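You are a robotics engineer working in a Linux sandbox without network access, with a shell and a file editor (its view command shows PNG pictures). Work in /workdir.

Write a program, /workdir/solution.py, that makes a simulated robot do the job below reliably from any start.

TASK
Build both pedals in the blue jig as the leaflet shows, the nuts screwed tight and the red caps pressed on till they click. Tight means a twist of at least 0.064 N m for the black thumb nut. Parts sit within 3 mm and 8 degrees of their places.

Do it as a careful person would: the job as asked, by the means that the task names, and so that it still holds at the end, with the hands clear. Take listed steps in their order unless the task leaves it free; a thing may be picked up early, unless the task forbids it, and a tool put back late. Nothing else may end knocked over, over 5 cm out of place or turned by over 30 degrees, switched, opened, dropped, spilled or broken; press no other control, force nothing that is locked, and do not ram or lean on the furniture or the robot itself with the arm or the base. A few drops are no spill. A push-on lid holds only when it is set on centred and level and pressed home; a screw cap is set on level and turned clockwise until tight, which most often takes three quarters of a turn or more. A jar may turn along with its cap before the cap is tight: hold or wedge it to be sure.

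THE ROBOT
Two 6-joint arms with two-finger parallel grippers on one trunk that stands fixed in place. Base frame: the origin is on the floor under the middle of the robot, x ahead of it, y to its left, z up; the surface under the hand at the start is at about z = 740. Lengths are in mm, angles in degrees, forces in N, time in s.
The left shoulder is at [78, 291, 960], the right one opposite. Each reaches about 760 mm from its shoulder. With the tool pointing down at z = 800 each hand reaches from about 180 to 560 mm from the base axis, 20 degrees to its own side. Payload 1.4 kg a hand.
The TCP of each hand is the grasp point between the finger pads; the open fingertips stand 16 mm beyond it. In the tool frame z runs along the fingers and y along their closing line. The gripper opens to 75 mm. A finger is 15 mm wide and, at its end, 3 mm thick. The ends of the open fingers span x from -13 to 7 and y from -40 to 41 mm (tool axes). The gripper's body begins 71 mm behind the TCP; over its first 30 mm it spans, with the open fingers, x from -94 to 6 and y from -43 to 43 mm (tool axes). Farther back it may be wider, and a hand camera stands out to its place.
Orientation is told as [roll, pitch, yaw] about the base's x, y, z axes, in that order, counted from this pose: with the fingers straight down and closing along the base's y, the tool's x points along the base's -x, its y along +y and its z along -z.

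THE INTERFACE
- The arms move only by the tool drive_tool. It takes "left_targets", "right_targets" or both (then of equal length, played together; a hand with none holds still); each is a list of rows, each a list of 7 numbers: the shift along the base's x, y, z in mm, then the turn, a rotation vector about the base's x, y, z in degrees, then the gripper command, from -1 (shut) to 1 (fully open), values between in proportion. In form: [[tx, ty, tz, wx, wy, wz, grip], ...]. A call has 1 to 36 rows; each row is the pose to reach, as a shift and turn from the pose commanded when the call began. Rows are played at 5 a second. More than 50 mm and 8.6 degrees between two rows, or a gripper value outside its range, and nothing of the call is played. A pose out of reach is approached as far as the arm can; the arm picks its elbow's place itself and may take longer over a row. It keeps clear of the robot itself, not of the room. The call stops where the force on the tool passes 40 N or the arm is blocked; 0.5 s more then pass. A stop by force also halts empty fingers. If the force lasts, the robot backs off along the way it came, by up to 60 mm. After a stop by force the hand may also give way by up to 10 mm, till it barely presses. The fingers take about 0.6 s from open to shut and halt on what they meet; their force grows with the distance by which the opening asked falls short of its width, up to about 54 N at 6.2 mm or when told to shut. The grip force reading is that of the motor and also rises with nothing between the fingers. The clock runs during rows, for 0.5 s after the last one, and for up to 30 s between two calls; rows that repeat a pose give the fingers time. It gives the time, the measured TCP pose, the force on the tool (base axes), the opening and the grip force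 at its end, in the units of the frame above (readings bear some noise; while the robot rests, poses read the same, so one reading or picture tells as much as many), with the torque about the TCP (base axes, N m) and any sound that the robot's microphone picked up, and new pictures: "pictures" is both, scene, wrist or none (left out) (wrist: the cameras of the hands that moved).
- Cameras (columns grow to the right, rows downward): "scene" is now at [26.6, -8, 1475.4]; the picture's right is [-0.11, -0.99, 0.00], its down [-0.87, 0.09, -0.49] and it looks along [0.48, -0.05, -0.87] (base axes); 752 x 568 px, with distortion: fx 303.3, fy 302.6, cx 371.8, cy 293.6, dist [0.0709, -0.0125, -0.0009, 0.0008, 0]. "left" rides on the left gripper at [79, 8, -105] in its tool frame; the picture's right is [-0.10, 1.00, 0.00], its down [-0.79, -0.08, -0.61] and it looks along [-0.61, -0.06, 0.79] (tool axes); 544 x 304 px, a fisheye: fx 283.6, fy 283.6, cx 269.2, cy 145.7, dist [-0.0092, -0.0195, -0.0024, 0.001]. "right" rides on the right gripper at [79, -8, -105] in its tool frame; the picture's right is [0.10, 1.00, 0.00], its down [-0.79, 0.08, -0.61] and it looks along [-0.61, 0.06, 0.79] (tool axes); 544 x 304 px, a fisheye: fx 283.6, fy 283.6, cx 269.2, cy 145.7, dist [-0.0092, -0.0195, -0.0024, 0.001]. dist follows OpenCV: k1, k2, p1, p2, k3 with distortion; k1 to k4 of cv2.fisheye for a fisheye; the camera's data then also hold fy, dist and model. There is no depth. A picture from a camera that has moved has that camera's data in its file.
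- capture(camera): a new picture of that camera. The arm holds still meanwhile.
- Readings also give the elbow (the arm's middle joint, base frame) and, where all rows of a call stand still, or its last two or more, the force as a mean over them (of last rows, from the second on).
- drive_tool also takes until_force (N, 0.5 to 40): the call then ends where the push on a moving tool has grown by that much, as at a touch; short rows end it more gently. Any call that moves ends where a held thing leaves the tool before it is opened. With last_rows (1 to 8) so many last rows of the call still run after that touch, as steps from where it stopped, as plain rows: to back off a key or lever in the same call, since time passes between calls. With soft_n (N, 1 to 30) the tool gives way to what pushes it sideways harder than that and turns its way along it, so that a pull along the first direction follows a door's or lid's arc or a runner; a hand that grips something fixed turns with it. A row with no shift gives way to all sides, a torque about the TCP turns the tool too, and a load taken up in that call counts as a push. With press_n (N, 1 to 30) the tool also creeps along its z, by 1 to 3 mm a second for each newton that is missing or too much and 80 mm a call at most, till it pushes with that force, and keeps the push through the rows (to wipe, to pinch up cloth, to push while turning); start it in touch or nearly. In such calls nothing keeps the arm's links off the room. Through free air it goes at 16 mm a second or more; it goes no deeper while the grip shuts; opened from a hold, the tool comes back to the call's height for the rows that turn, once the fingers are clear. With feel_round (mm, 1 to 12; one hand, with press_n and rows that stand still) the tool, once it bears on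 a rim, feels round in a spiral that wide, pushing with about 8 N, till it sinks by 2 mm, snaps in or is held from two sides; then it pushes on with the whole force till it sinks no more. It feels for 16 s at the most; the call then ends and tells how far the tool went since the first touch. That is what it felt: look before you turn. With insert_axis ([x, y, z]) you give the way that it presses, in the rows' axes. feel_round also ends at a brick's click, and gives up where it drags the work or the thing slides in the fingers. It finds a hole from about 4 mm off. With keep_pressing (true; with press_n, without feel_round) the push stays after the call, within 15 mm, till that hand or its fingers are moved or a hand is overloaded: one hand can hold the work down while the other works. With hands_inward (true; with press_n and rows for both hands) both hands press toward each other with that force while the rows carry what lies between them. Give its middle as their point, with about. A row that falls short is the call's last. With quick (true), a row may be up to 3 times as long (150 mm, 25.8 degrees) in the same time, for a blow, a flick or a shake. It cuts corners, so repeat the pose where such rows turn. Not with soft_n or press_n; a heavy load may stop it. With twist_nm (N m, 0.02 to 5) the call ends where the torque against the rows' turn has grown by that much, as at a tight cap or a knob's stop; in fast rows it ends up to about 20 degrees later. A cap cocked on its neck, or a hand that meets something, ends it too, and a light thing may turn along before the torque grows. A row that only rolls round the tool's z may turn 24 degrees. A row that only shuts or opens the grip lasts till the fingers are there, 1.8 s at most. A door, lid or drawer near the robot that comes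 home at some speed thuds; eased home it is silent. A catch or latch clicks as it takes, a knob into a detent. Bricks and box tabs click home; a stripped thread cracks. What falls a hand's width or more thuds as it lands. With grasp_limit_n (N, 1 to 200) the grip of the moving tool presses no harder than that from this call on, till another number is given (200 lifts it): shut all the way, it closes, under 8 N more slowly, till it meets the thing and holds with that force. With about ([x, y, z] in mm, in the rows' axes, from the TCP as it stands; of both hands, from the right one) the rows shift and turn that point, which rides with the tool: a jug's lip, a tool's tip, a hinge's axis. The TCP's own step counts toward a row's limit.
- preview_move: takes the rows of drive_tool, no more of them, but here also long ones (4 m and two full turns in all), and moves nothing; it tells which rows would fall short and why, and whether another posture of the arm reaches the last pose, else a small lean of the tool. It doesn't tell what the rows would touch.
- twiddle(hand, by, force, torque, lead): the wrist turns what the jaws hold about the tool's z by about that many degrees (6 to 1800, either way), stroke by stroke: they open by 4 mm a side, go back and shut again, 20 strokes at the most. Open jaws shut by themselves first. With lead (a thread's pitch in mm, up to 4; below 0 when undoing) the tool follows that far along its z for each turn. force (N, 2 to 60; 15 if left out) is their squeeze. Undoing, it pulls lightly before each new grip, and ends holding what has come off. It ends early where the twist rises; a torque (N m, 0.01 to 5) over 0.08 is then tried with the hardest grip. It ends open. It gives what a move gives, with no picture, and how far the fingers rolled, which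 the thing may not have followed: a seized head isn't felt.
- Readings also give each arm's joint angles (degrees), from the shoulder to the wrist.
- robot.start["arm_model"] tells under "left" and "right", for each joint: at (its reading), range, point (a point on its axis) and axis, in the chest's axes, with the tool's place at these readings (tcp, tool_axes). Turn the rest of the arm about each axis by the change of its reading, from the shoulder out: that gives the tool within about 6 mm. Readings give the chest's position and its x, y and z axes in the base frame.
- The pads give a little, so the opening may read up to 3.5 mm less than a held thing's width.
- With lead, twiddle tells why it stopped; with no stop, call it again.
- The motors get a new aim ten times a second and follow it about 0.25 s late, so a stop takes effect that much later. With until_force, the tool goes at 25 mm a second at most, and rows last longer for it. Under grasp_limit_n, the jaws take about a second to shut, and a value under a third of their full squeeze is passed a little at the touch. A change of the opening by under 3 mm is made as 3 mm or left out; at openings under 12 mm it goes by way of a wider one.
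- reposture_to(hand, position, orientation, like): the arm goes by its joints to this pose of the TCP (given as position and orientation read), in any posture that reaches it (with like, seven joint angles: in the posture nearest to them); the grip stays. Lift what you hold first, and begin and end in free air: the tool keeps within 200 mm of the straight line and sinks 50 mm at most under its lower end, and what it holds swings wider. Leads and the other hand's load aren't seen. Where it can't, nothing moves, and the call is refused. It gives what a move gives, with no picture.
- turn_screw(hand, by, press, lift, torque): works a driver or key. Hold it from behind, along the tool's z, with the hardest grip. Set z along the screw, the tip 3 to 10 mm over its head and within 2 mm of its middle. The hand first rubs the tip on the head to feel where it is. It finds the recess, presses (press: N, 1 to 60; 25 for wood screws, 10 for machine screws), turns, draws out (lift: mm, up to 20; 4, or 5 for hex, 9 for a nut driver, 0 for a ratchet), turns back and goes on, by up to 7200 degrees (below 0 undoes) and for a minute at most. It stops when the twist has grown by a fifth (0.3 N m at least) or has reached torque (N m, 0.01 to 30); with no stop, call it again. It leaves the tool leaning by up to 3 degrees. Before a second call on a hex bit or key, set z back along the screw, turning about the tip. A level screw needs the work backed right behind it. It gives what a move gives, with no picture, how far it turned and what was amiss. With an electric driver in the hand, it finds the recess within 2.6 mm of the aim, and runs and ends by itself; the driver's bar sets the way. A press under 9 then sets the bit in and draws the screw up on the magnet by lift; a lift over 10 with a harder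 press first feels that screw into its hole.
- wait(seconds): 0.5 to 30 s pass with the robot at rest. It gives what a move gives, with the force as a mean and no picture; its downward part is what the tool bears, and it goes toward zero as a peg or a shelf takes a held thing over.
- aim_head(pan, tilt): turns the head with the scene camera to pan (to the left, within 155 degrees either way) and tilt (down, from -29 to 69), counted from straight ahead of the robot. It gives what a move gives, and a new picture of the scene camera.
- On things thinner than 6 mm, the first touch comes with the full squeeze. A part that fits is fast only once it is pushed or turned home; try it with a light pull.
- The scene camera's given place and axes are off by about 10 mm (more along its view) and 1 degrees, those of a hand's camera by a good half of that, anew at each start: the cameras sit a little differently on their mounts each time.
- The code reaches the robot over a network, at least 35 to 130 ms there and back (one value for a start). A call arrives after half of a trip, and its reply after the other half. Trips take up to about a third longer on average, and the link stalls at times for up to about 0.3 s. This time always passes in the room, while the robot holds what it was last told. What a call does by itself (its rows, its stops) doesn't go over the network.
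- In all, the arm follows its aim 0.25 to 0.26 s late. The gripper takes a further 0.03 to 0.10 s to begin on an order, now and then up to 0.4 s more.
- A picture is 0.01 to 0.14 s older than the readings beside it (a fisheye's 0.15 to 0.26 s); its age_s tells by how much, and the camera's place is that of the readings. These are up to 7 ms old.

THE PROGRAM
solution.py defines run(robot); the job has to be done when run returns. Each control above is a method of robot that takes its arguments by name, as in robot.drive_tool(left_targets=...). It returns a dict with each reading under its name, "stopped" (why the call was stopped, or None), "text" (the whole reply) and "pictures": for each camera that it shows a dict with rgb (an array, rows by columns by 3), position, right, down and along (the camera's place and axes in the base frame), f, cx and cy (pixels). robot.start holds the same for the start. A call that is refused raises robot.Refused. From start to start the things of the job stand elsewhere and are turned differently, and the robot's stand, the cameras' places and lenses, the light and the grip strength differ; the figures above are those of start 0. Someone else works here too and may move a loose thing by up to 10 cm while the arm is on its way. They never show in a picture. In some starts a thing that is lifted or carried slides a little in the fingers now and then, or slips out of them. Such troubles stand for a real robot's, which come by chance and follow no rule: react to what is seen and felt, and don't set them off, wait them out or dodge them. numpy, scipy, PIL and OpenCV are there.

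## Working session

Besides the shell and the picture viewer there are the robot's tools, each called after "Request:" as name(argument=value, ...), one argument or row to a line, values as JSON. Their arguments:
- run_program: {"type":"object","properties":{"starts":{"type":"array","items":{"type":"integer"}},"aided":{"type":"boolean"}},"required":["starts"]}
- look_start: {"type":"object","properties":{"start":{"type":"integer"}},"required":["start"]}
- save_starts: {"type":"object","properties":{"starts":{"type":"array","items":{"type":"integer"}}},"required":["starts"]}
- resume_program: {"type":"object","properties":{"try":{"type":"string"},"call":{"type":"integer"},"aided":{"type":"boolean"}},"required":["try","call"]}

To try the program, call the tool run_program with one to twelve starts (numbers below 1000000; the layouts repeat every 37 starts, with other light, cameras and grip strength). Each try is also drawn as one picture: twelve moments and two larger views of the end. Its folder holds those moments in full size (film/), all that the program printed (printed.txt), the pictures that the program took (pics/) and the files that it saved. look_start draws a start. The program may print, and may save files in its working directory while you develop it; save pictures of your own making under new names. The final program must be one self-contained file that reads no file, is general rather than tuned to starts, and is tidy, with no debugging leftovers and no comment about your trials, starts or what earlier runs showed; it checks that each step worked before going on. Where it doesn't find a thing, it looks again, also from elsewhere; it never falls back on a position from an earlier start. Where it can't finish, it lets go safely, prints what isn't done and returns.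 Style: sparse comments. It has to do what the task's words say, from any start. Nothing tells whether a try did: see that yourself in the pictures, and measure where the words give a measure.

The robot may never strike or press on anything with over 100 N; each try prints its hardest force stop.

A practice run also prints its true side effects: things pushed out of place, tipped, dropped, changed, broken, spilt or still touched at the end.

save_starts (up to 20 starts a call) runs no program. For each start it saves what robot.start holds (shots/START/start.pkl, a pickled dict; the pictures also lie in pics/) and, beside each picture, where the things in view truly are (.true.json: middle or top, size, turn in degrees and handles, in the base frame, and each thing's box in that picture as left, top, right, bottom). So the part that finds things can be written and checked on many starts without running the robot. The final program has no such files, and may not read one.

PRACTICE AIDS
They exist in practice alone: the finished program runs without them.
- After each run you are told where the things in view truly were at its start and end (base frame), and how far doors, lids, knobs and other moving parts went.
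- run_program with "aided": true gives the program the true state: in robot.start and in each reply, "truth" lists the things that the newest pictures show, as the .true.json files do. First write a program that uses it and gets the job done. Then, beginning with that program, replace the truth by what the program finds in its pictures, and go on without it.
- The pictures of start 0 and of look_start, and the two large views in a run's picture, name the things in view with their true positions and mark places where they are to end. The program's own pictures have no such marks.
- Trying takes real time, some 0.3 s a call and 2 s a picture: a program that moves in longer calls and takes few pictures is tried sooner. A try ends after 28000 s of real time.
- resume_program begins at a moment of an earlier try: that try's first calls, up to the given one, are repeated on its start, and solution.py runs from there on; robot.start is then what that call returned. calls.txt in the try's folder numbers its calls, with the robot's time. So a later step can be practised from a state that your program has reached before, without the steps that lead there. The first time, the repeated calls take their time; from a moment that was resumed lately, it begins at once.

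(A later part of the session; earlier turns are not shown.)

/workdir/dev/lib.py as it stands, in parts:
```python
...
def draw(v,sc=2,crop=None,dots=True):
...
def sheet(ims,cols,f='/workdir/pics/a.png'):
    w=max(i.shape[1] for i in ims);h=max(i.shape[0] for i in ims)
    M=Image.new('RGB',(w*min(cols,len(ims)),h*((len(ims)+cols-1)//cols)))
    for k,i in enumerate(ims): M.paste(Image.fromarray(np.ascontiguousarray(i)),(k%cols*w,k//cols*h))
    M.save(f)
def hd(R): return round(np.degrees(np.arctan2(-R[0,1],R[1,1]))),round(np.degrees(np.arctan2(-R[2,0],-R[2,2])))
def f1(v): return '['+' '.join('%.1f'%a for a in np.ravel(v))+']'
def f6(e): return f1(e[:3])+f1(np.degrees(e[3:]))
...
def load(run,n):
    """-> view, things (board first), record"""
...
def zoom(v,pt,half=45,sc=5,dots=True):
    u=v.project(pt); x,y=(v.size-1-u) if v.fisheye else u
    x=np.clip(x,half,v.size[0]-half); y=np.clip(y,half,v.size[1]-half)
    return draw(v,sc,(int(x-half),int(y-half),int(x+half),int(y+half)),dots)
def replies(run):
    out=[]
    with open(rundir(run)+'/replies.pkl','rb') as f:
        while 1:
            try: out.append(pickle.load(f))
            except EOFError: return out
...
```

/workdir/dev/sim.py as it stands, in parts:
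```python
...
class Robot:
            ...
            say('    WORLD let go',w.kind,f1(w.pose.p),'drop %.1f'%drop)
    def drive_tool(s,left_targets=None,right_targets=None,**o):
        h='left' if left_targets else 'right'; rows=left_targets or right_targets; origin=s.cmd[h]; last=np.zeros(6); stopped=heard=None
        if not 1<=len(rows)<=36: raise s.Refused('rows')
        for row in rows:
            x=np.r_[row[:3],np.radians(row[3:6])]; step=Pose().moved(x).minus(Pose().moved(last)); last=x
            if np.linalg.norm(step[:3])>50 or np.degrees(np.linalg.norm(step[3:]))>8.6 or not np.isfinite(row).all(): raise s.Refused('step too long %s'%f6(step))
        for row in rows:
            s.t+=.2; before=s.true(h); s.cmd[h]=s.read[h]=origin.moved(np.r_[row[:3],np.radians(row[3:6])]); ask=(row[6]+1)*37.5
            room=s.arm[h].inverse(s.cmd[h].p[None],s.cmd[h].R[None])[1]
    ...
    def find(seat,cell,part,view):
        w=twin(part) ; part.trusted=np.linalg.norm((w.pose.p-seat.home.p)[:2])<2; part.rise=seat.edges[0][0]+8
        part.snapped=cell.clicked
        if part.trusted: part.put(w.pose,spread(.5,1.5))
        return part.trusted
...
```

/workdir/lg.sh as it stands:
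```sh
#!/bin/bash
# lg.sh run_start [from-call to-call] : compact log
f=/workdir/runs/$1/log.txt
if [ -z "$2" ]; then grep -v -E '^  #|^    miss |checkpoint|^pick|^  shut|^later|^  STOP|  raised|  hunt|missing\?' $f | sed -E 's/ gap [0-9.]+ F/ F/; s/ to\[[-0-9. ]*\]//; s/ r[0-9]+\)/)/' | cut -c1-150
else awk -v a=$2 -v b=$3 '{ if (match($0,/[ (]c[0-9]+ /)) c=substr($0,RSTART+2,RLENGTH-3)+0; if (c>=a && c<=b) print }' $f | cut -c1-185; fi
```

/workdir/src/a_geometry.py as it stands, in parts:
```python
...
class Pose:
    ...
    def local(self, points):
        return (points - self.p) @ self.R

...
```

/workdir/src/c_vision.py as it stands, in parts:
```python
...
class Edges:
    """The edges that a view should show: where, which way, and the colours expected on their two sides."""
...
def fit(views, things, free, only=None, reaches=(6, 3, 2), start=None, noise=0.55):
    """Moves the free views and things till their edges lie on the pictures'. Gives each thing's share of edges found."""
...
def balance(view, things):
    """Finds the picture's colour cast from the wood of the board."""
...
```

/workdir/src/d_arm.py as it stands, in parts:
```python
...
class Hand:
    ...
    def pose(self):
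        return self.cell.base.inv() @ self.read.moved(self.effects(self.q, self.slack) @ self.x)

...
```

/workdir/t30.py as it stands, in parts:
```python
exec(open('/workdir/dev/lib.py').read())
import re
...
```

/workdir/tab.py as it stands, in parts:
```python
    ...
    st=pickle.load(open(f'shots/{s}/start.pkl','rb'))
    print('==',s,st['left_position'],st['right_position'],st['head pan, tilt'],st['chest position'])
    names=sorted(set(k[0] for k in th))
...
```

```bash
cd /workdir && ./lg.sh 027_start130 | grep -n -A60 "route nut" | head -120
```

```text
75:route nut r(15,30)(30,30) g[0.0 5.5] d3 1.6  (c295 t507)
76-  first stroke [60] [-4]
77-  edge 8 at 6.2 [1.2 -0.1] F[4.0 -0.3 4.6] lag[0.6 1.0 3.2]
78-  lowered [0.4 1.2 5.6] F[1.9 0.1 4.7] lag[0.5 0.6 3.8]
79-  in seat nut [0.2 0.3 6.0] 0.86 49 True
80-tighten right (0,50) 92 -36 (c320 t539)
81-  stroke h 6.2 firm 0 stopped 0 after 136 F[5.3 5.1 2.5] lag[0.1 0.4 1.6] [0.0 6.0 1.0]
82-  stroke h 5.7 firm 0 stopped 0 after 136 F[7.8 6.6 1.7] lag[2.4 0.8 2.0] [-2.0 4.0 1.0]
83-  stroke h 5.3 firm 0 stopped 0 after 136 F[6.9 6.2 1.3] lag[1.1 5.6 0.3] [11.0 9.0 2.0]
84-  stroke h 3.8 firm 0 stopped 0 after 136 F[4.9 5.6 4.7] lag[0.9 3.1 2.8] [9.0 12.0 5.0]
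85-  stroke h 4.1 firm 0 stopped 0 after 136 F[2.9 2.4 0.4] lag[-2.1 3.6 -0.5] [-1.0 11.0 3.0]
86-  stroke h 3.6 firm 0 stopped 0 after 136 F[5.8 6.4 3.1] lag[2.5 2.5 1.8] [12.0 10.0 4.0]
87-  stroke h 3.3 firm 0 stopped 0 after 136 F[3.4 4.2 1.8] lag[1.6 5.4 -0.1] [12.0 8.0 4.0]
88-  stroke h 2.0 firm 0 stopped 0 after 136 F[-1.0 -0.4 0.8] lag[1.2 2.5 0.6] [12.0 4.0 5.0]
89-  stroke h 1.8 firm 0 stopped 0 after 136 F[2.2 2.2 -0.5] lag[1.6 3.2 1.9] [2.0 -3.0 3.0]
90-  stroke h 1.4 firm 0 stopped 0 after 8 F[-1.7 -0.7 1.0] lag[1.1 2.0 2.3] [0.0]
91-TROUBLE the nut does not get tight (c372 t675)
92-  in seat nut [-0.1 0.5 1.4] 0.35 36 False
93-  in seat nut [-0.1 0.5 1.4] 0.35 37 False
94-  in seat nut [-0.1 0.5 1.4] 0.35 37 False
95-  inspect nut [155.2 -61.7 30.0] -> [179.0 -82.0 20.0] [0.1 -0.1 1.0] merit 0.49 (0.00 0.86 0.01) lead 0.46
96-  inspect nut [313.0 172.0 -2.0] -> [349.8 149.9 -3.9] [-0.8 -0.6 0.0] merit -0.49 (0.16 -0.86 0.06) lead 0.22
97-  inspect nut [285.0 200.0 -2.0] -> [321.3 172.8 -6.5] [0.4 -0.0 0.9] merit -0.36 (0.22 -0.76 0.06) lead 0.25
98-  inspect nut [315.0 -196.0 -2.0] -> [340.4 -218.4 -1.9] [-0.5 0.9 -0.1] merit -0.77 (0.00 -0.88 0.12) lead 0.03
99-  inspect nut [121.0 -18.0 30.0] -> [139.6 -22.4 37.2] [-0.1 -1.0 0.1] merit 0.22 (0.15 0.70 0.17) lead 0.44
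100-  inspect nut [139.2 -27.8 37.6] -> [156.6 -63.3 28.1] [0.1 1.0 0.0] merit -0.68 (0.00 -0.62 0.02) lead 0.21
101-  inspect nut [121.0 26.0 30.0] -> [154.0 53.5 30.7] [0.2 1.0 0.0] merit -0.28 (0.00 0.00 0.00) lead 0.03
102-  inspect nut [319.0 150.0 -2.0] -> [321.7 179.7 -5.5] [0.6 0.7 0.4] merit -0.66 (0.13 -0.70 0.19) lead 0.11
103-  inspect nut [-49.0 -298.0 -2.0] -> [-58.3 -328.5 -4.4] [-1.0 0.2 -0.0] merit -0.31 (0.05 0.06 0.20) lead 0.24
104-  inspect nut [387.0 118.0 -2.0] -> [406.9 103.7 -3.4] [-0.7 -0.7 -0.0] merit -0.47 (0.17 -0.79 0.09) lead 0.01
105-  inspect nut [-51.0 316.0 -2.0] -> [-41.6 301.9 -1.6] [-0.9 -0.0 -0.4] merit -0.28 (0.46 -0.69 0.09) lead 0.40
106-  inspect nut [155.0 192.0 10.0] -> [187.4 219.6 5.8] [-1.0 0.0 0.1] merit -0.95 (0.12 -1.10 0.08) lead 0.08
107-  inspect nut [123.0 102.0 30.0] -> [153.0 88.0 20.0] [0.0 0.0 1.0] merit 0.58 (0.00 0.98 0.00) lead 0.13
108-  inspect nut [245.0 -380.0 -2.0] -> [239.2 -378.0 -4.4] [-0.1 0.9 0.3] merit -0.41 (0.29 -0.86 0.09) lead 0.30
109-  inspect nut [-53.0 -272.0 -2.0] -> [-41.5 -302.7 -3.9] [-1.0 -0.0 -0.0] merit -0.26 (0.34 -0.79 0.06) lead 0.28
110-  inspect nut [123.0 -78.0 30.0] -> [152.7 -96.9 28.1] [-0.9 0.4 0.0] merit 0.37 (0.05 0.73 0.06) lead 0.17
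111-  inspect nut [147.6 -94.7 28.1] -> [172.9 -91.1 28.1] [-0.5 0.9 0.1] merit 0.42 (0.00 0.84 0.04) lead 0.85
112-  inspect nut [170.5 -86.2 28.7] -> [158.4 -99.7 30.9] [-0.9 -0.0 0.3] merit 0.22 (0.11 0.39 0.06) lead 0.01
113-  inspect nut [287.0 370.0 -2.0] -> [290.1 387.3 0.7] [1.0 -0.3 -0.0] merit -0.50 (0.31 -0.80 0.16) lead 0.13
114-  inspect nut [283.0 332.0 -2.0] -> [291.0 368.9 2.9] [-0.7 -0.6 -0.4] merit -0.50 (0.15 -0.84 0.08) lead 0.00
115-  inspect nut [149.0 62.0 30.0] -> [159.6 98.2 34.5] [-0.8 -0.5 -0.3] merit 0.33 (0.05 0.78 0.05) lead 0.11
116-  inspect nut [155.0 95.6 33.1] -> [156.3 76.2 28.0] [-0.6 -0.8 -0.1] merit -0.15 (0.00 0.14 0.00) lead 0.09
117-  inspect nut [179.0 -176.0 10.0] -> [138.2 -209.1 6.5] [0.9 0.4 0.1] merit 0.00 (0.00 0.00 0.00) lead 0.08
118-  inspect nut [227.0 -324.0 -2.0] -> [264.8 -285.4 -10.1] [0.4 0.4 0.8] merit -0.77 (0.00 -0.99 0.01) lead 0.05
119-  inspect nut [127.0 198.0 10.0] -> [92.7 224.7 4.6] [-0.3 -1.0 0.1] merit -0.39 (0.00 0.00 0.00) lead 0.02
120-  inspect nut [367.0 -266.0 -2.0] -> [344.7 -251.7 -1.2] [-0.8 -0.4 0.4] merit -0.52 (0.10 -1.00 0.01) lead 0.08
121-  inspect nut [121.0 78.0 30.0] -> [154.4 67.1 28.1] [-1.0 -0.2 0.0] merit -0.24 (0.00 0.00 0.00) lead 0.05
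122-  inspect nut [385.0 -50.0 -2.0] -> [413.4 -49.9 -19.4] [0.3 0.1 0.9] merit -0.19 (0.28 -0.72 0.02) lead 0.09
123-  inspect nut [373.0 16.0 -2.0] -> [393.0 26.2 -6.5] [0.7 -0.7 -0.3] merit -0.27 (0.13 -0.58 0.02) lead 0.02
124-  inspect nut [131.0 332.0 -2.0] -> [125.2 320.0 0.8] [-0.4 0.7 -0.5] merit -0.43 (0.14 -0.86 0.03) lead 0.11
125-  inspect nut [131.0 -336.0 -2.0] -> [123.4 -316.6 2.8] [0.1 -0.9 -0.5] merit 0.01 (0.58 -0.68 0.08) lead 0.47
126-  inspect nut [215.0 -60.0 10.0] -> [182.3 -35.6 5.4] [0.9 -0.5 -0.1] merit 0.34 (0.00 0.92 0.00) lead 0.09
127-  inspect nut [187.0 -38.4 4.8] -> [157.3 -39.7 8.1] [0.3 1.0 0.0] merit -0.48 (0.00 0.41 0.00) lead 0.20
128-  inspect nut [339.0 90.0 -2.0] -> [306.8 115.0 -2.2] [0.5 0.8 0.1] merit -0.76 (0.02 -1.01 0.08) lead 0.03
129-  inspect nut [123.0 -110.0 30.0] -> [152.4 -93.1 28.1] [-1.0 0.2 0.0] merit 0.46 (0.00 0.98 0.06) lead 0.07
130-  inspect nut [147.0 -92.0 28.1] -> [146.1 -95.6 37.7] [0.0 -1.0 0.3] merit 0.67 (0.20 0.95 0.05) lead 0.90
131-TROUBLE a nut is not to be found (c501 t968)
132-  in seat nut [-0.1 0.5 1.4] 0.35 36 False
133-  in seat nut [-0.1 0.5 1.4] 0.35 37 False
134-  in seat nut [-0.1 0.5 1.4] 0.35 38 False
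135-  inspect nut [155.2 -61.7 30.0] -> [185.2 -94.7 39.0] [0.9 -0.4 0.3] merit 0.38 (0.09 0.75 0.08) lead 0.20
--
184:route nut l(15,25)(-15,25) g[0.0 5.5] d3 1.0  (c684 t1424)
185-  first stroke [20] [-76]
186-  edge 8 at 6.1 [-0.1 0.1] F[2.6 -1.3 4.0] lag[-0.1 -0.4 4.1]
187-  lowered [0.1 0.3 5.9] F[-0.5 1.3 1.9] lag[0.1 -0.1 4.3]
188-  in seat nut [0.1 -0.3 6.1] 0.86 52 True
189-tighten left (0,40) 44 -92 (c713 t1463)
190-  stroke h 5.9 firm 0 stopped 0 after 144 F[-4.3 -0.1 0.1] lag[0.1 0.1 1.0] [1.0 3.0 2.0]
191-  stroke h 5.5 firm 0 stopped 0 after 144 F[2.4 -0.7 0.1] lag[0.5 1.4 0.6] [5.0 -3.0 4.0]
192-  stroke h 5.1 firm 0 stopped 0 after 144 F[-2.3 1.2 1.1] lag[0.6 0.3 2.0] [0.0 -1.0 1.0]
193-  stroke h 4.7 firm 0 stopped 0 after 144 F[-9.4 1.1 -0.2] lag[-0.5 -0.2 0.6] [10.0 -7.0 -5.0]
194-  stroke h 4.4 firm 0 stopped 0 after 144 F[8.6 -1.8 2.6] lag[0.3 0.6 2.0] [9.0 4.0 1.0]
195-  stroke h 4.0 firm 0 stopped 0 after 144 F[-4.6 0.1 -0.6] lag[-0.2 0.1 0.8] [0.0 -2.0 0.0]
196-  stroke h 3.6 firm 0 stopped 0 after 144 F[-5.8 0.9 0.5] lag[-0.5 -0.0 -0.1] [-6.0 -4.0 2.0]
197-  stroke h 3.3 firm 0 stopped 0 after 144 F[-4.8 0.1 0.4] lag[0.2 2.1 -0.3] [-2.0 -2.0 4.0]
198-  stroke h 2.8 firm 0 stopped 0 after 144 F[-3.2 0.8 -0.2] lag[0.8 1.7 0.9] [4.0 -2.0 0.0]
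199-  stroke h 2.5 firm 0 stopped 0 after 144 F[-2.7 -0.5 0.0] lag[0.2 1.3 -0.3] [2.0 -5.0 2.0]
200-  stroke h 2.1 firm 0 stopped 0 after 144 F[-5.7 0.7 0.1] lag[0.9 0.1 1.1] [-3.0 -4.0 1.0]
201-  stroke h 1.8 firm 0 stopped 0 after 144 F[-3.6 -0.4 0.7] lag[0.7 1.6 -0.2] [-5.0 0.0 5.0]
202-  stroke h 1.3 firm 0 stopped 0 after 144 F[-3.9 -0.5 -0.1] lag[0.5 1.0 0.4] [-4.0 -4.0 2.0]
203-  stroke h 1.0 firm 0 stopped 0 after 144 F[-3.9 0.1 0.0] lag[-0.3 1.0 1.1] [0.0 -2.0 2.0]
204-  stroke h 0.6 firm 0 stopped 0 after 144 F[-5.1 -0.9 0.1] lag[0.5 0.6 0.4] [-7.0 -1.0 2.0]
205-  stroke h 0.3 firm 0 stopped 1 after 32 F[-3.5 3.1 -0.6] lag[0.0 0.0 0.0] [-2.0 -6.0 -9.0]
206-  stroke h 0.3 firm 1 stopped 1 after 16 F[-4.1 3.3 0.4] lag[0.0 0.0 0.0] [-5.0 0.0 -5.0]
207-route cap l(0,25)(-15,25) g[0.0 15.0] d3 0.7  (c801 t1686)
208-  edge 23 at 19.7 [-0.2 -1.1] F[0.0 1.3 0.9] lag[-0.7 -1.4 2.6]
209-  edge 7 at 3.0 [0.0 -0.2] F[0.2 -0.3 1.9] lag[0.4 0.3 1.4]
210-  lowered [0.2 -0.2 2.9] F[-2.7 0.3 1.8] lag[0.2 -0.3 1.3]
211-  in seat cap [0.1 -0.0 -0.2] 0.60 63 True
212-push cap left (-15,25) h -0.2 (c831 t1721)
213-  press 6 [2.9 -0.9 0.7][-0.4 -1.2 0.1] F[2.9 -1.0 8.5] lag[7.3 -2.0 6.8] False
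214-  press 10 [2.9 -0.8 -0.2][-0.2 -0.4 0.1] F[0.0 -0.6 11.0] lag[12.0 -3.6 10.0] False
215-  press 14 [1.5 -0.2 -1.3][-0.2 -0.4 0.1] F[-1.2 1.2 11.4] lag[15.1 -5.2 13.0] False
216-  TEXT c841 heard: snap
217-  press 18 [1.1 -0.6 -2.5][-0.1 -0.3 0.1] F[0.8 -0.3 15.3] lag[18.2 -7.2 16.0] True
218-  in seat cap [1.0 -0.3 -0.8] 0.98 49 True
219-route cap r(45,30)(30,30) g[0.0 15.0] d3 1.6  (c845 t1738)
220-  edge 23 at 18.2 [0.2 0.0] F[-0.1 0.0 0.9] lag[-0.1 0.6 0.8]
221-  edge 7 at 3.4 [1.4 -0.3] F[-1.2 0.1 2.0] lag[1.8 -0.3 1.6]
222-  lowered [1.3 0.6 3.5] F[-1.2 -0.7 3.9] lag[1.5 0.3 1.7]
223-  in seat cap [0.2 0.1 -0.3] 0.63 61 True
224-push cap right (30,30) h -0.3 (c869 t1774)
225-  press 6 [2.7 1.8 0.8][0.4 -1.0 0.1] F[-2.6 -0.3 7.2] lag[7.4 4.4 7.8] False
226-  press 10 [3.5 1.9 0.2][0.3 -0.8 0.2] F[1.2 1.3 11.1] lag[13.5 6.8 11.8] False
227-  press 14 [3.9 2.4 -0.9][0.4 -0.7 0.1] F[1.6 0.4 13.6] lag[19.4 10.2 15.3] False
228-  TEXT c879 heard: snap
229-  press 18 [2.3 1.2 -2.4][0.3 -0.4 0.1] F[1.4 0.5 16.1] lag[23.5 12.3 18.5] True
230-  in seat cap [0.7 0.3 -0.6] 0.88 48 True
231-route reflector r(0,30)(0,30) g[0.0 53.0] d10 1.9  (c883 t1792)
232-  edge 52 at 47.3 [1.6 0.2] F[-3.2 -1.9 -1.6] lag[1.4 0.3 1.0]
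233-  lowered [1.5 0.6 10.2] F[-2.0 -1.6 0.3] lag[1.4 -0.2 1.1]
234-  in seat reflector [0.3 -0.1 -0.1] 0.66 24 True
235-route reflector r(0,40)(0,40) g[0.0 53.0] d10 3.7  (c904 t1817)
236-  edge 52 at 47.8 [0.5 0.2] F[0.7 0.8 1.2] lag[0.6 -0.1 1.4]
237-  lowered [2.2 0.3 11.5] F[-2.2 -1.5 2.5] lag[2.0 0.1 2.4]
238-  in seat reflector [0.4 0.1 0.2] 0.59 22 True
239-route reflector l(0,30)(0,30) g[0.0 53.0] d10 2.0  (c921 t1841)
240-  edge 52 at 45.6 [0.5 0.6] F[1.1 -0.5 1.6] lag[0.7 0.6 -0.7]
241-  lowered [1.0 -0.1 9.6] F[0.7 -0.8 0.7] lag[1.1 0.1 0.9]
```

```bash
cd /workdir && cat dev/lib.py; cat dev/hooks.py; ./lg.sh 027_start130 318 380
```

```text
import sys,pickle,glob,json,os,time
for _f in sorted(glob.glob('/workdir/src/[a-y]_*.py')): exec(compile(open(_f).read(),_f,'exec'))
from PIL import Image
np.set_printoptions(precision=2,suppress=True,linewidth=200)
def say(*a): pass
def note(*a): pass
def stamp(*a): return ''
class Fake:
    class Refused(Exception): pass
    def __init__(s,n): s.start=pickle.load(open(f'/workdir/shots/{n}/start.pkl','rb'))
def draw(v,sc=2,crop=None,dots=True):
    im=cv2.resize(v.rgb,None,fx=sc,fy=sc,interpolation=cv2.INTER_CUBIC)
    if dots:
      for u,n,m,w in zip(v.edges.uv,v.edges.normal,v.miss,v.weight):
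        c=(0,255,0) if w>.3 and abs(m)<1 else (255,0,255) if w>.3 else (255,0,0)
        cv2.circle(im,tuple(np.round(((u+.5)*sc-.5)*8).astype(int)),9,c,-1,cv2.LINE_AA,3)
    if v.fisheye: im=im[::-1,::-1]
    if crop: im=im[int(crop[1]*sc):int(crop[3]*sc),int(crop[0]*sc):int(crop[2]*sc)]
    return np.ascontiguousarray(im)
def sheet(ims,cols,f='/workdir/pics/a.png'):
    w=max(i.shape[1] for i in ims);h=max(i.shape[0] for i in ims)
    M=Image.new('RGB',(w*min(cols,len(ims)),h*((len(ims)+cols-1)//cols)))
    for k,i in enumerate(ims): M.paste(Image.fromarray(np.ascontiguousarray(i)),(k%cols*w,k//cols*h))
    M.save(f)
def hd(R): return round(np.degrees(np.arctan2(-R[0,1],R[1,1]))),round(np.degrees(np.arctan2(-R[2,0],-R[2,2])))
def f1(v): return '['+' '.join('%.1f'%a for a in np.ravel(v))+']'
def f6(e): return f1(e[:3])+f1(np.degrees(e[3:]))
class FH:
    pass
def rundir(n): return sorted(glob.glob('/workdir/runs/%03d_*'%n))[0] if isinstance(n,int) else '/workdir/runs/'+n
def load(run,n):
    """-> view, things (board first), record"""
    r=pickle.load(open(rundir(run)+'/look_%03d.pkl'%n,'rb'))
    f,c,d,fe=r['lens']; h=FH(); h.pose=Pose(*r['pose'])
    rgb=r['rgb'] if 'rgb' in r else cv2.imdecode(r['png'],1)
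    v=View(dict(rgb=rgb,f=f[0],fy=f[1],cx=c[0],cy=c[1],dist=d,model='fisheye' if fe else ''),h.pose,Pose(*r['mount']),r['cov'],h)
    fg=Thing('fingers',finger_solids(r['gap'])); fg.hand=h; fg.trusted=False; v.riders=[fg]
    T=[Thing('board',board_solids())]
    for k,p,R,inh,tr,free,cov,p0,R0 in r['parts']:
        t=Thing(k,SHAPES[k],Pose(p,R),cov); t.hand=h if inh else None; t.trusted=tr; t.free=free; t.before=Pose(p0,R0) if free else None; T.append(t)
    T[0].free=False
    return v,T,r
def zoom(v,pt,half=45,sc=5,dots=True):
    u=v.project(pt); x,y=(v.size-1-u) if v.fisheye else u
    x=np.clip(x,half,v.size[0]-half); y=np.clip(y,half,v.size[1]-half)
    return draw(v,sc,(int(x-half),int(y-half),int(x+half),int(y+half)),dots)
def replies(run):
    out=[]
    with open(rundir(run)+'/replies.pkl','rb') as f:
        while 1:
            try: out.append(pickle.load(f))
            except EOFError: return out
def origin(n):
    lb=[t['centre'] for c in ('scene','left','right') for t in json.load(open(f'/workdir/shots/{n%37}/pics/000_{c}.true.json'))['things'] if t['name']=='large pedal bearing']
    O=np.mean(np.unique(lb,axis=0),0); O[2]=752; return O
def true_bodies(n):
    th={tuple(t['centre']):t for c in ('scene','left','right') for t in json.load(open(f'/workdir/shots/{n%37}/pics/000_{c}.true.json'))['things'] if t['name']=='pedal body'}
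    return [(np.array(k)-origin(n),t['yaw'],t['tilt']) for k,t in th.items()]
def state(run,n):
    import io
    class R: n=0; time=0; Refused=Fake.Refused
    r=R()
    class U(pickle.Unpickler):
        def persistent_load(s,p): return r if p[0]=='robot' else Fake.Refused if p[0]=='refused' else globals()[p[1]] if p[0]=='class' else SHAPES[p[1]]
    return U(open(rundir(run)+'/state_%03d.pkl'%n,'rb')).load()[2]
def render(v,T,pt,half=30,sc=8):
    u=v.project(pt); x,y=(v.size-1-u) if v.fisheye else u
    x=int(np.clip(x,half,v.size[0]-half)-half); y=int(np.clip(y,half,v.size[1]-half)-half)
    g=np.stack(np.meshgrid(x+(np.arange(2*half*sc)+.5)/sc-.5,y+(np.arange(2*half*sc)+.5)/sc-.5),-1)
    if v.fisheye: g=v.size-1-g
    c=trace(v,T+v.riders,v.rays(g.reshape(-1,2)))[1]
    return np.clip(c,0,255).astype(np.uint8).reshape(2*half*sc,2*half*sc,3)
import pickle, time as _time
LOG=[]; _T0=_time.time()
def f1(v): return '['+' '.join('%.1f'%a for a in np.ravel(v))+']'
def f6(e): return f1(e[:3])+f1(np.degrees(e[3:]))
def say(*a):
    with open('log.txt','a') as f: print(*a,file=f)
def note(tag,hand,view,expected,found,free,poses):
    n=len(LOG); cell=hand.cell
    rec=dict(n=n,side=hand.side,png=cv2.imencode('.png',view.rgb)[1],lens=(view.f,view.c,view.dist,view.fisheye),pose=(view.pose.p,view.pose.R),expected=(expected.p,expected.R),mount=(view.mount.p,view.mount.R),cov=view.cov,gap=hand.gap,
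        read=(hand.read.p,hand.read.R),q=hand.q,slack=hand.slack,base=(cell.base.p,cell.base.R),found=found,call=cell.robot.n,
        parts=[(t.kind,t.pose.p,t.pose.R,t.hand is not None,t.trusted,t in free,t.cov,poses[free.index(t)].p if t in free else None,poses[free.index(t)].R if t in free else None) for t in cell.parts if t.trusted],
        stats=[(t.kind,t.done,t.shown,t.found) for t in cell.parts if t.trusted])
    LOG.append(n); pickle.dump(rec,open('look_%03d.pkl'%n,'wb'))
    say('  #%d c%d %s %d %.2f e%s'%(n,cell.robot.n,hand.side[0],len(view.miss),found,f6(view.pose.minus(expected))),*['| %s %d %.2f d%s'%(t.kind,t.shown,t.found,f6(t.pose.minus(p))) for t,p in zip(free,poses)])
class Counted:
    def __init__(s,robot,n=0,start=None): s._r=robot; s.time=0; s.n=n; s.start=start or robot.start; s.Refused=robot.Refused; s.spent={}
    def __getattr__(s,name):
        f=getattr(s._r,name)
        def call(**k):
            t0=_time.time(); s.n+=1; s.last=f(**k); s.time=s.last.get('time',s.time); s.spent[name]=s.spent.get(name,0)+_time.time()-t0
            with open('replies.pkl','ab') as o: pickle.dump((s.n,name,k,{a:b for a,b in s.last.items() if a not in('pictures',)}),o)
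            for l in s.last.get('text','').split('\n'):
                if any(w in l for w in('heard','out of reach','leant','left the')): say('  TEXT c%d'%s.n,l[:200])
            return s.last
        return call
import io as _io, sys as _sys
class _P(pickle.Pickler):
    def persistent_id(s,o):
        if isinstance(o,Counted): return ('robot',)
        if isinstance(o,type) and o.__name__=='Refused': return ('refused',)
        if isinstance(o,type) and globals().get(o.__name__) is o: return ('class',o.__name__)
        if isinstance(o,list):
            for k,v in SHAPES.items():
                if o is v: return ('shape',k)
    def reducer_override(s,o):
        if isinstance(o,(Block,Turned)): o.outlines={}
        if isinstance(o,Hand): o.shapes={}
        return NotImplemented
def stamp(c): return '(c%d t%.0f r%.0f)'%(c.robot.n,c.robot.time,_time.time()-_T0)
def checkpoint(c,extra=None):
    n=c.robot.n
    with open('state_%03d.pkl'%n,'wb') as f: _P(f).dump((n,len(LOG),c,extra))
    say('== checkpoint',stamp(c),{k:round(v) for k,v in c.robot.spent.items()})
def resume(robot):
    import base64,zlib
    r=Counted(robot)
    class U(pickle.Unpickler):
        def persistent_load(s,p): return r if p[0]=='robot' else robot.Refused if p[0]=='refused' else globals()[p[1]] if p[0]=='class' else SHAPES[p[1]]
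    r.n,k,c,extra=U(_io.BytesIO(zlib.decompress(base64.b64decode(STATE)))).load()
    LOG.extend(range(k)); r.last=robot.start
    c.board=Thing('board',board_solids())
    return c
def hd(R): return '(%d,%d)'%(round(np.degrees(np.arctan2(-R[0,1],R[1,1]))),round(np.degrees(np.arctan2(-R[2,0],-R[2,2]))))
def show(l): return '%s%s%s g%s d%.0f to%s'%(l.hand.side[0],hd((l.source@l.grip.pose).R),hd((l.target@l.grip.pose).R),f1(l.grip.point[1:]),l.drop,f1(l.target.p[:2]))
def st(hand,r=None): return 'gap %.1f F%s lag%s'%(hand.gap,f1(hand.force),f1(hand.lag))
  #108 c319 r 1038 0.84 e[0.4 -1.1 0.1][-0.0 -0.2 -0.2]
    missing? nut [149.9 -64.0 115.6] 51 0.09 1
  in seat nut [0.2 0.3 6.0] 0.86 49 True
tighten right (0,50) 92 -36 (c320 t539 r719)
  #109 c322 r 512 0.84 e[-2.6 0.2 -1.1][-0.1 0.1 -0.1] | body 87 0.52 d[0.2 -0.1 -0.0][-0.1 0.0 0.4]
  #110 c324 r 554 0.86 e[-0.5 0.4 -0.2][0.1 -0.1 -0.0] | nut 21 0.90 d[0.0 -0.0 0.1][0.2 0.1 -0.0] | body 156 0.70 d[-0.0 0.0 0.0][-0.2 -0.0 -1.1]
  stroke h 6.2 firm 0 stopped 0 after 136 gap 15.5 F[5.3 5.1 2.5] lag[0.1 0.4 1.6] [0.0 6.0 1.0]
  #111 c329 r 560 0.79 e[3.8 2.0 4.7][0.8 -0.9 -0.3] | nut 32 0.13 d[-0.4 -0.0 0.0][0.0 -0.1 0.0] | body 141 0.16 d[0.6 0.6 0.1][-1.2 1.0 3.2]
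  stroke h 5.7 firm 0 stopped 0 after 136 gap 15.2 F[7.8 6.6 1.7] lag[2.4 0.8 2.0] [-2.0 4.0 1.0]
  #112 c334 r 555 0.73 e[2.2 2.2 5.0][0.5 -0.5 -0.4] | nut 29 0.00 d[0.0 0.0 0.0][-0.0 0.0 -0.0] | body 162 0.09 d[0.1 -0.7 -0.1][1.2 0.0 2.3]
    missing? nut [152.2 -61.3 120.9] 29 0.00 1
  stroke h 5.3 firm 0 stopped 0 after 136 gap 15.5 F[6.9 6.2 1.3] lag[1.1 5.6 0.3] [11.0 9.0 2.0]
  #113 c339 r 563 0.87 e[1.1 1.2 2.3][0.1 -0.2 -0.2] | nut 33 0.37 d[-0.2 -0.1 -1.1][0.1 -0.8 -0.0] | body 166 0.08 d[-0.1 0.7 0.1][-1.2 -0.3 -0.7]
  stroke h 3.8 firm 0 stopped 0 after 136 gap 15.5 F[4.9 5.6 4.7] lag[0.9 3.1 2.8] [9.0 12.0 5.0]
  #114 c344 r 573 0.86 e[-1.6 -0.8 -2.8][-0.3 0.7 -0.3] | nut 30 0.68 d[-0.8 -0.0 0.6][0.6 0.1 -0.0] | body 165 0.75 d[-0.4 -0.8 -0.1][1.2 -0.5 -3.7]
  stroke h 4.1 firm 0 stopped 0 after 136 gap 15.5 F[2.9 2.4 0.4] lag[-2.1 3.6 -0.5] [-1.0 11.0 3.0]
  #115 c349 r 571 0.82 e[3.4 2.1 5.2][0.5 -0.9 -0.2] | nut 34 0.13 d[-0.4 -0.0 0.0][0.0 -0.2 0.0] | body 146 0.11 d[0.6 0.7 0.1][-1.2 0.8 2.7]
  stroke h 3.6 firm 0 stopped 0 after 136 gap 15.5 F[5.8 6.4 3.1] lag[2.5 2.5 1.8] [12.0 10.0 4.0]
  #116 c354 r 569 0.70 e[2.3 2.0 3.7][0.5 -0.5 -0.5] | nut 29 0.01 d[0.0 0.0 0.0][-0.0 0.0 -0.0] | body 177 0.05 d[0.3 -0.6 -0.1][1.2 0.5 4.2]
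    missing? nut [152.3 -61.3 118.9] 29 0.01 1
  stroke h 3.3 firm 0 stopped 0 after 136 gap 15.5 F[3.4 4.2 1.8] lag[1.6 5.4 -0.1] [12.0 8.0 4.0]
  #117 c359 r 576 0.82 e[1.2 1.1 2.5][0.1 -0.3 -0.1] | nut 30 0.23 d[-0.3 -0.1 -0.8][-0.4 -0.3 0.0] | body 172 0.06 d[0.1 0.3 0.1][-0.5 0.1 -0.6]
  stroke h 2.0 firm 0 stopped 0 after 136 gap 15.5 F[-1.0 -0.4 0.8] lag[1.2 2.5 0.6] [12.0 4.0 5.0]
  #118 c364 r 560 0.76 e[2.3 1.6 3.9][0.5 -0.7 -0.5] | nut 32 0.13 d[0.1 0.0 0.1][0.0 0.1 -0.0] | body 161 0.06 d[0.4 0.1 -0.0][-0.3 0.7 2.1]
  stroke h 1.8 firm 0 stopped 0 after 136 gap 15.5 F[2.2 2.2 -0.5] lag[1.6 3.2 1.9] [2.0 -3.0 3.0]
  #119 c369 r 561 0.73 e[1.6 1.9 4.2][0.6 -0.5 -0.5] | nut 17 0.01 d[-0.0 0.0 0.0][-0.0 -0.0 0.0] | body 166 0.05 d[0.0 -0.1 -0.0][0.2 0.0 -1.3]
  stroke h 1.4 firm 0 stopped 0 after 8 gap 20.0 F[-1.7 -0.7 1.0] lag[1.1 2.0 2.3] [0.0]
  raised: the nut does not get tight
TROUBLE the nut does not get tight (c372 t675 r985)
  #120 c374 r 729 0.87 e[-1.1 -1.7 -2.3][-0.4 0.4 -0.0]
  in seat nut [-0.1 0.5 1.4] 0.35 36 False
  #121 c376 r 857 0.88 e[0.1 0.2 1.1][-0.1 -0.0 0.3]
  in seat nut [-0.1 0.5 1.4] 0.35 37 False
  #122 c379 l 603 0.85 e[-0.5 -0.8 0.2][0.0 -0.0 0.4]
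  in seat nut [-0.1 0.5 1.4] 0.35 37 False
```

```bash
cd /workdir && export OMP_NUM_THREADS=1 && cat > t34.py <<'E'
exec(open('/workdir/dev/lib.py').read())
ims=[]
for run,n in (('027_start114',121),('027_start114',123),('027_start130',110),('027_start130',112)):
    v,T,r=load(run,n); balance(v,T)
    fit([v],T,[],reaches=(2,)) if 0 else None
    e=Edges(v,T+v.riders); v.edges=e; v.miss,w=e.find(v,2); v.weight=np.clip((w-.08)/.35,0,1)
    ims.append(draw(v,1.5))
    print(run,n,'cov sd',f6(np.sqrt(np.diag(r['cov']))),[(s[0],s[2],round(s[3],2)) for s in r['stats'] if s[2]>10])
sheet(ims,2)
E
python3 t34.py
```

```text
027_start114 121 cov sd [8.2 8.1 8.1][1.5 1.6 1.5] [('bush', 15, 0.33), ('bush', 28, 0.52), ('nut', 13, 0.79), ('nut', 45, 0.75), ('reflector', 19, 0.85), ('body', 100, 0.64), ('body', 71, 0.72), ('cap', 28, 0.54)]
027_start114 123 cov sd [8.2 8.2 8.2][1.5 1.6 1.5] [('bush', 27, 0.22), ('nut', 53, 0.64), ('reflector', 19, 0.87), ('body', 84, 0.42), ('body', 55, 0.66), ('cap', 28, 0.56)]
027_start130 110 cov sd [1.3 0.8 1.1][0.2 0.4 0.1] [('bush', 19, 0.31), ('nut', 12, 0.81), ('nut', 21, 0.9), ('body', 30, 0.61), ('body', 156, 0.7), ('cap', 29, 0.86)]
027_start130 112 cov sd [1.5 1.4 1.5][0.3 0.4 0.2] [('bush', 20, 0.0), ('nut', 12, 0.71), ('nut', 29, 0.0), ('reflector', 11, 0.54), ('body', 22, 0.23), ('body', 162, 0.09), ('cap', 28, 0.78)]
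```

View /workdir/pics/a.png

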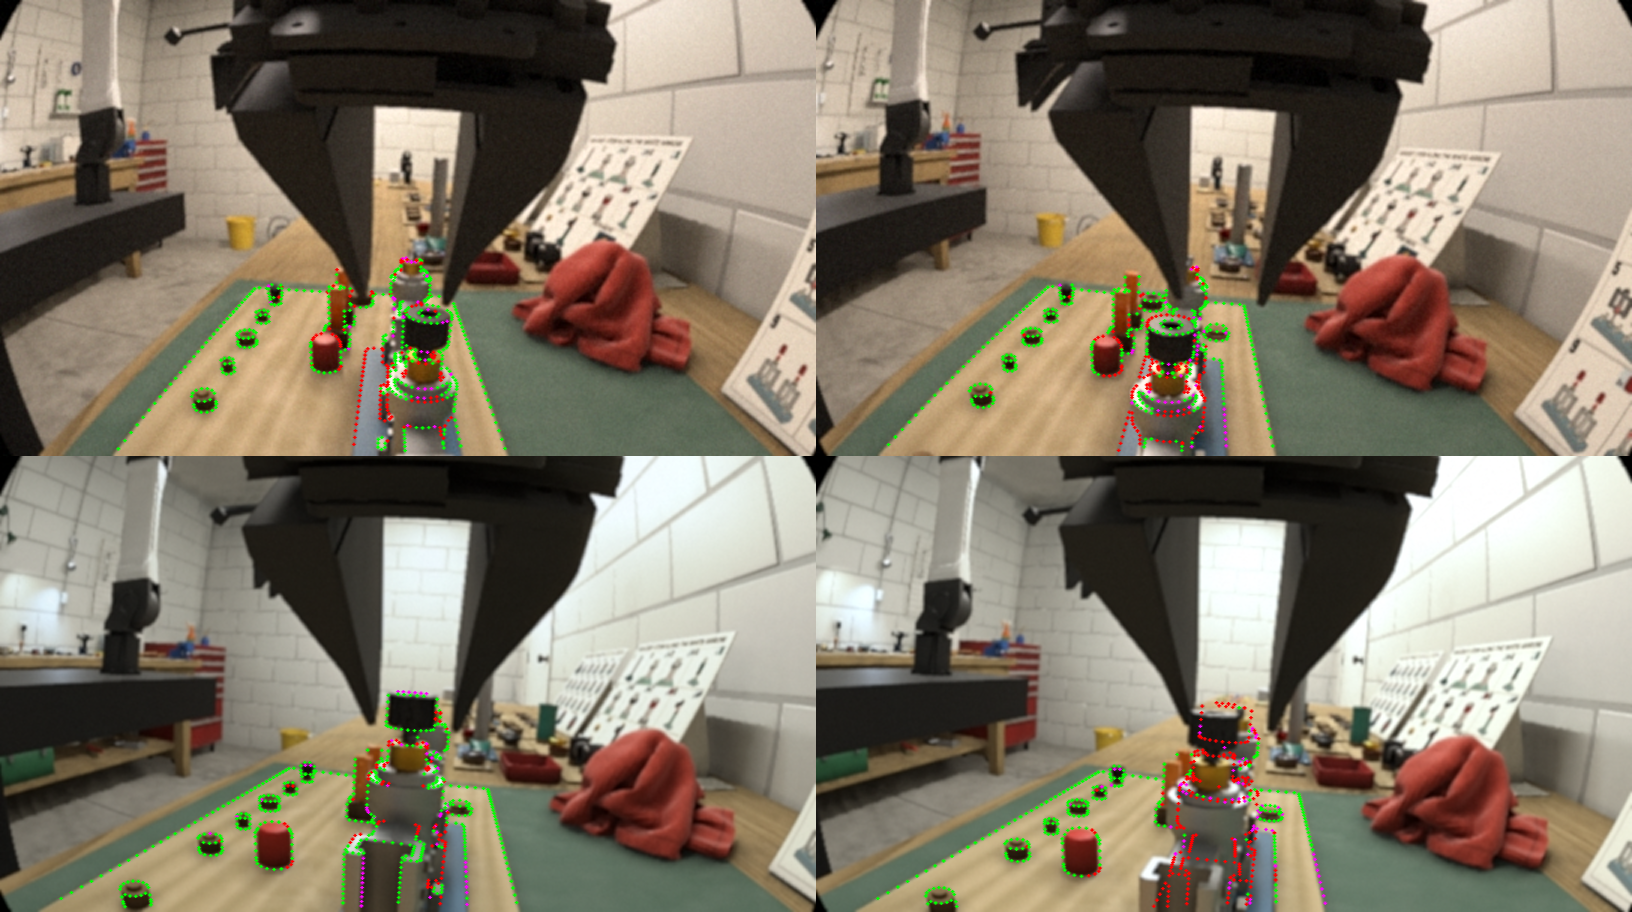

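```bash
cd /workdir && export OMP_NUM_THREADS=1 && cat > t35.py <<'E'
exec(open('/workdir/dev/lib.py').read())
R=replies('027_start114')
for n,name,k,r in R:
    if 355<=n<=376:
        print(n,name,len(k.get('right_targets',[])),f1(r['right_position']),f1(r['right_orientation']),'F',f1(r['right_contact_force']),'gap %.1f'%r['right_finger_gap'],f1(r['right_joint angles']),r['stopped'] and r['stopped'][:40])
ims=[]
for run,n in (('027_start114',120),('027_start114',121),('027_start114',122),('027_start114',123),('027_start114',124),('027_start114',125)):
    v,T,r=load(run,n); balance(v,T)
    e=Edges(v,T+v.riders); v.edges=e; v.miss,w=e.find(v,2); v.weight=np.clip((w-.08)/.35,0,1)
    ims.append(zoom(v,np.array([150,-64,90.]),75,3.5))
    print(n,'pose',f1(v.pose.p),hd(v.pose.R),'read',f1(Pose(*r['base']).local(r['read'][0])))
sheet(ims,3)
E
python3 t35.py
```

```text
355 drive_tool 8 [533.3 -99.8 878.1] [7.2 -29.1 59.1] F [2.1 0.3 5.8] gap 15.7 [18.1 49.2 0.0 58.8 54.0 65.7 -39.0] NoneTraceback (most recent call last):
  File "/workdir/t35.py", line 5, in <module>
    print(n,name,len(k.get('right_targets',[])),f1(r['right_position']),f1(r['right_orientation']),'F',f1(r['right_contact_force']),'gap %.1f'%r['right_finger_gap'],f1(r['right_joint angles']),r['stopped'] and r['stopped'][:40])
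                                                   ~^^^^^^^^^^^^^^^^^^
KeyError: 'right_position'
```

View /workdir/pics/a.png

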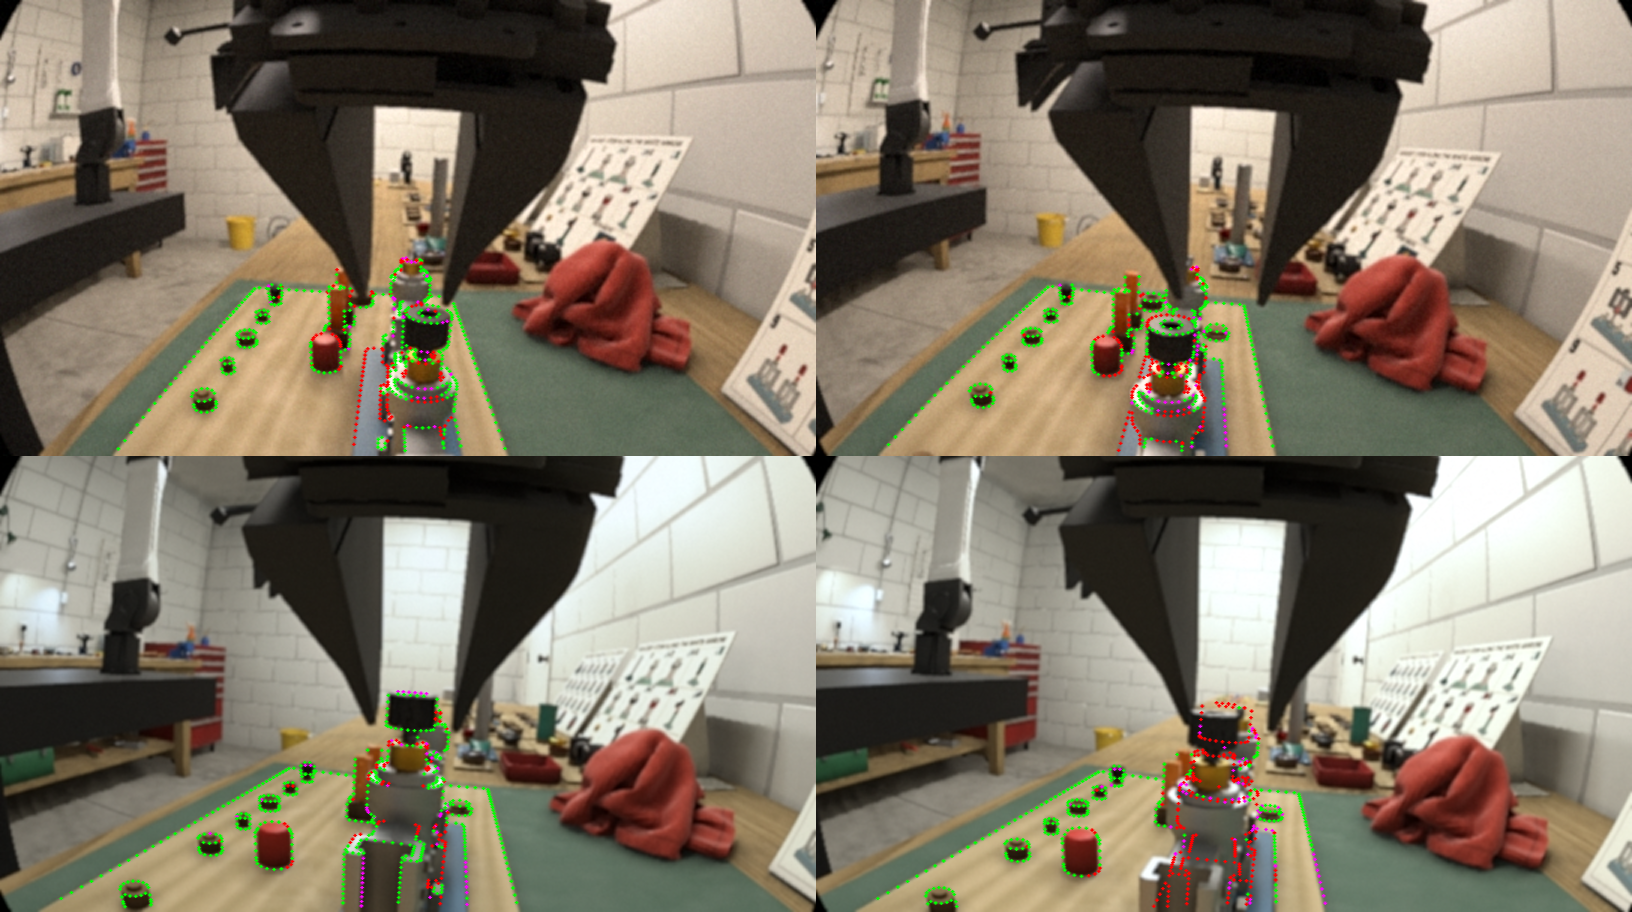

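```bash
cd /workdir && export OMP_NUM_THREADS=1 && sed -i "s/if 355<=n<=376:/if 355<=n<=376 and 'right_position' in r:/" t35.py && python3 t35.py
```

```text
355 drive_tool 8 [533.3 -99.8 878.1] [7.2 -29.1 59.1] F [2.1 0.3 5.8] gap 15.7 [18.1 49.2 0.0 58.8 54.0 65.7 -39.0] None
357 drive_tool 4 [534.3 -98.3 876.3] [7.8 -32.3 58.5] F [1.8 -0.3 5.0] gap 15.7 [17.4 47.2 0.0 63.7 48.9 63.3 -38.4] None
358 drive_tool 13 [536.4 -99.2 876.7] [-3.8 -31.4 -23.0] F [-3.3 -3.8 0.6] gap 15.7 [27.9 48.8 0.0 60.0 53.2 116.4 47.7] None
359 drive_tool 4 [536.2 -98.6 875.6] [-3.9 -31.4 -22.9] F [-1.8 -1.5 0.1] gap 25.8 [27.9 48.9 0.0 60.0 53.2 116.5 47.7] None
361 drive_tool 4 [536.6 -100.2 896.9] [-4.0 -31.5 -23.0] F [-0.2 -0.5 -0.9] gap 25.8 [27.8 48.4 0.0 56.1 57.5 116.6 47.6] None
362 drive_tool 21 [534.2 -99.7 906.5] [9.6 -38.1 76.3] F [-9.6 -1.1 -1.6] gap 25.8 [14.9 55.6 0.0 42.2 71.7 52.1 -61.1] None
364 drive_tool 4 [543.1 -98.5 888.8] [8.8 -38.3 77.1] F [-5.3 -0.5 0.0] gap 25.8 [14.8 58.0 0.0 41.7 69.3 52.2 -61.6] None
366 drive_tool 5 [540.1 -98.4 887.9] [9.7 -38.1 76.8] F [-3.1 -1.3 -0.1] gap 15.4 [14.8 58.3 0.0 41.4 70.3 52.0 -61.8] None
367 drive_tool 16 [541.0 -98.1 883.9] [-6.3 -36.4 -33.2] F [4.5 2.7 3.6] gap 15.1 [29.9 55.6 0.0 46.7 65.7 125.2 61.3] None
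368 drive_tool 2 [540.6 -96.5 883.8] [-5.9 -36.7 -33.4] F [-1.6 -1.6 -0.3] gap 25.2 [30.0 55.1 0.0 47.8 64.8 125.2 61.4] None
369 drive_tool 17 [535.2 -100.3 884.9] [11.6 -37.1 75.1] F [10.8 3.0 1.5] gap 25.2 [14.8 58.7 0.0 41.2 71.5 52.2 -61.3] None
371 drive_tool 6 [536.1 -81.9 878.5] [9.4 -44.0 78.8] F [-2.2 0.3 0.5] gap 0.0 [15.2 55.1 0.0 51.3 61.0 46.6 -62.4] stopped in row 5 (right hand): the held 
372 drive_tool 2 [533.4 -84.5 877.1] [10.0 -43.1 78.1] F [-2.3 1.2 0.0] gap 24.9 [15.2 54.7 0.0 52.1 61.3 47.3 -62.3] None
373 drive_tool 4 [529.8 -89.7 897.1] [11.3 -41.6 76.8] F [7.3 1.9 1.0] gap 24.9 [15.0 54.9 0.0 46.8 68.0 48.2 -62.2] None
374 drive_tool 7 [501.8 -146.3 935.6] [7.6 -23.9 54.3] F [3.2 0.6 2.1] gap 75.1 [15.0 40.1 0.0 60.5 65.3 69.1 -38.3] None
375 drive_tool 2 [501.8 -143.8 940.0] [7.8 -24.3 54.6] F [-2.2 -0.9 -1.3] gap 75.1 [15.2 40.2 0.0 59.4 66.2 68.6 -38.4] None
120 pose [148.7 -63.8 131.5] (-24, 36) read [150.8 -62.8 123.6]
121 pose [140.9 -68.8 151.1] (84, 40) read [148.8 -63.9 154.5]
122 pose [153.8 -66.6 138.2] (84, 41) read [157.7 -62.7 136.8]
123 pose [164.6 -62.5 154.5] (84, 41) read [149.8 -64.5 132.9]
124 pose [119.9 -108.7 197.1] (60, 28) read [116.5 -108.0 188.0]
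125 pose [142.8 -69.1 158.1] (45, 28) read [142.1 -68.6 151.9]
```

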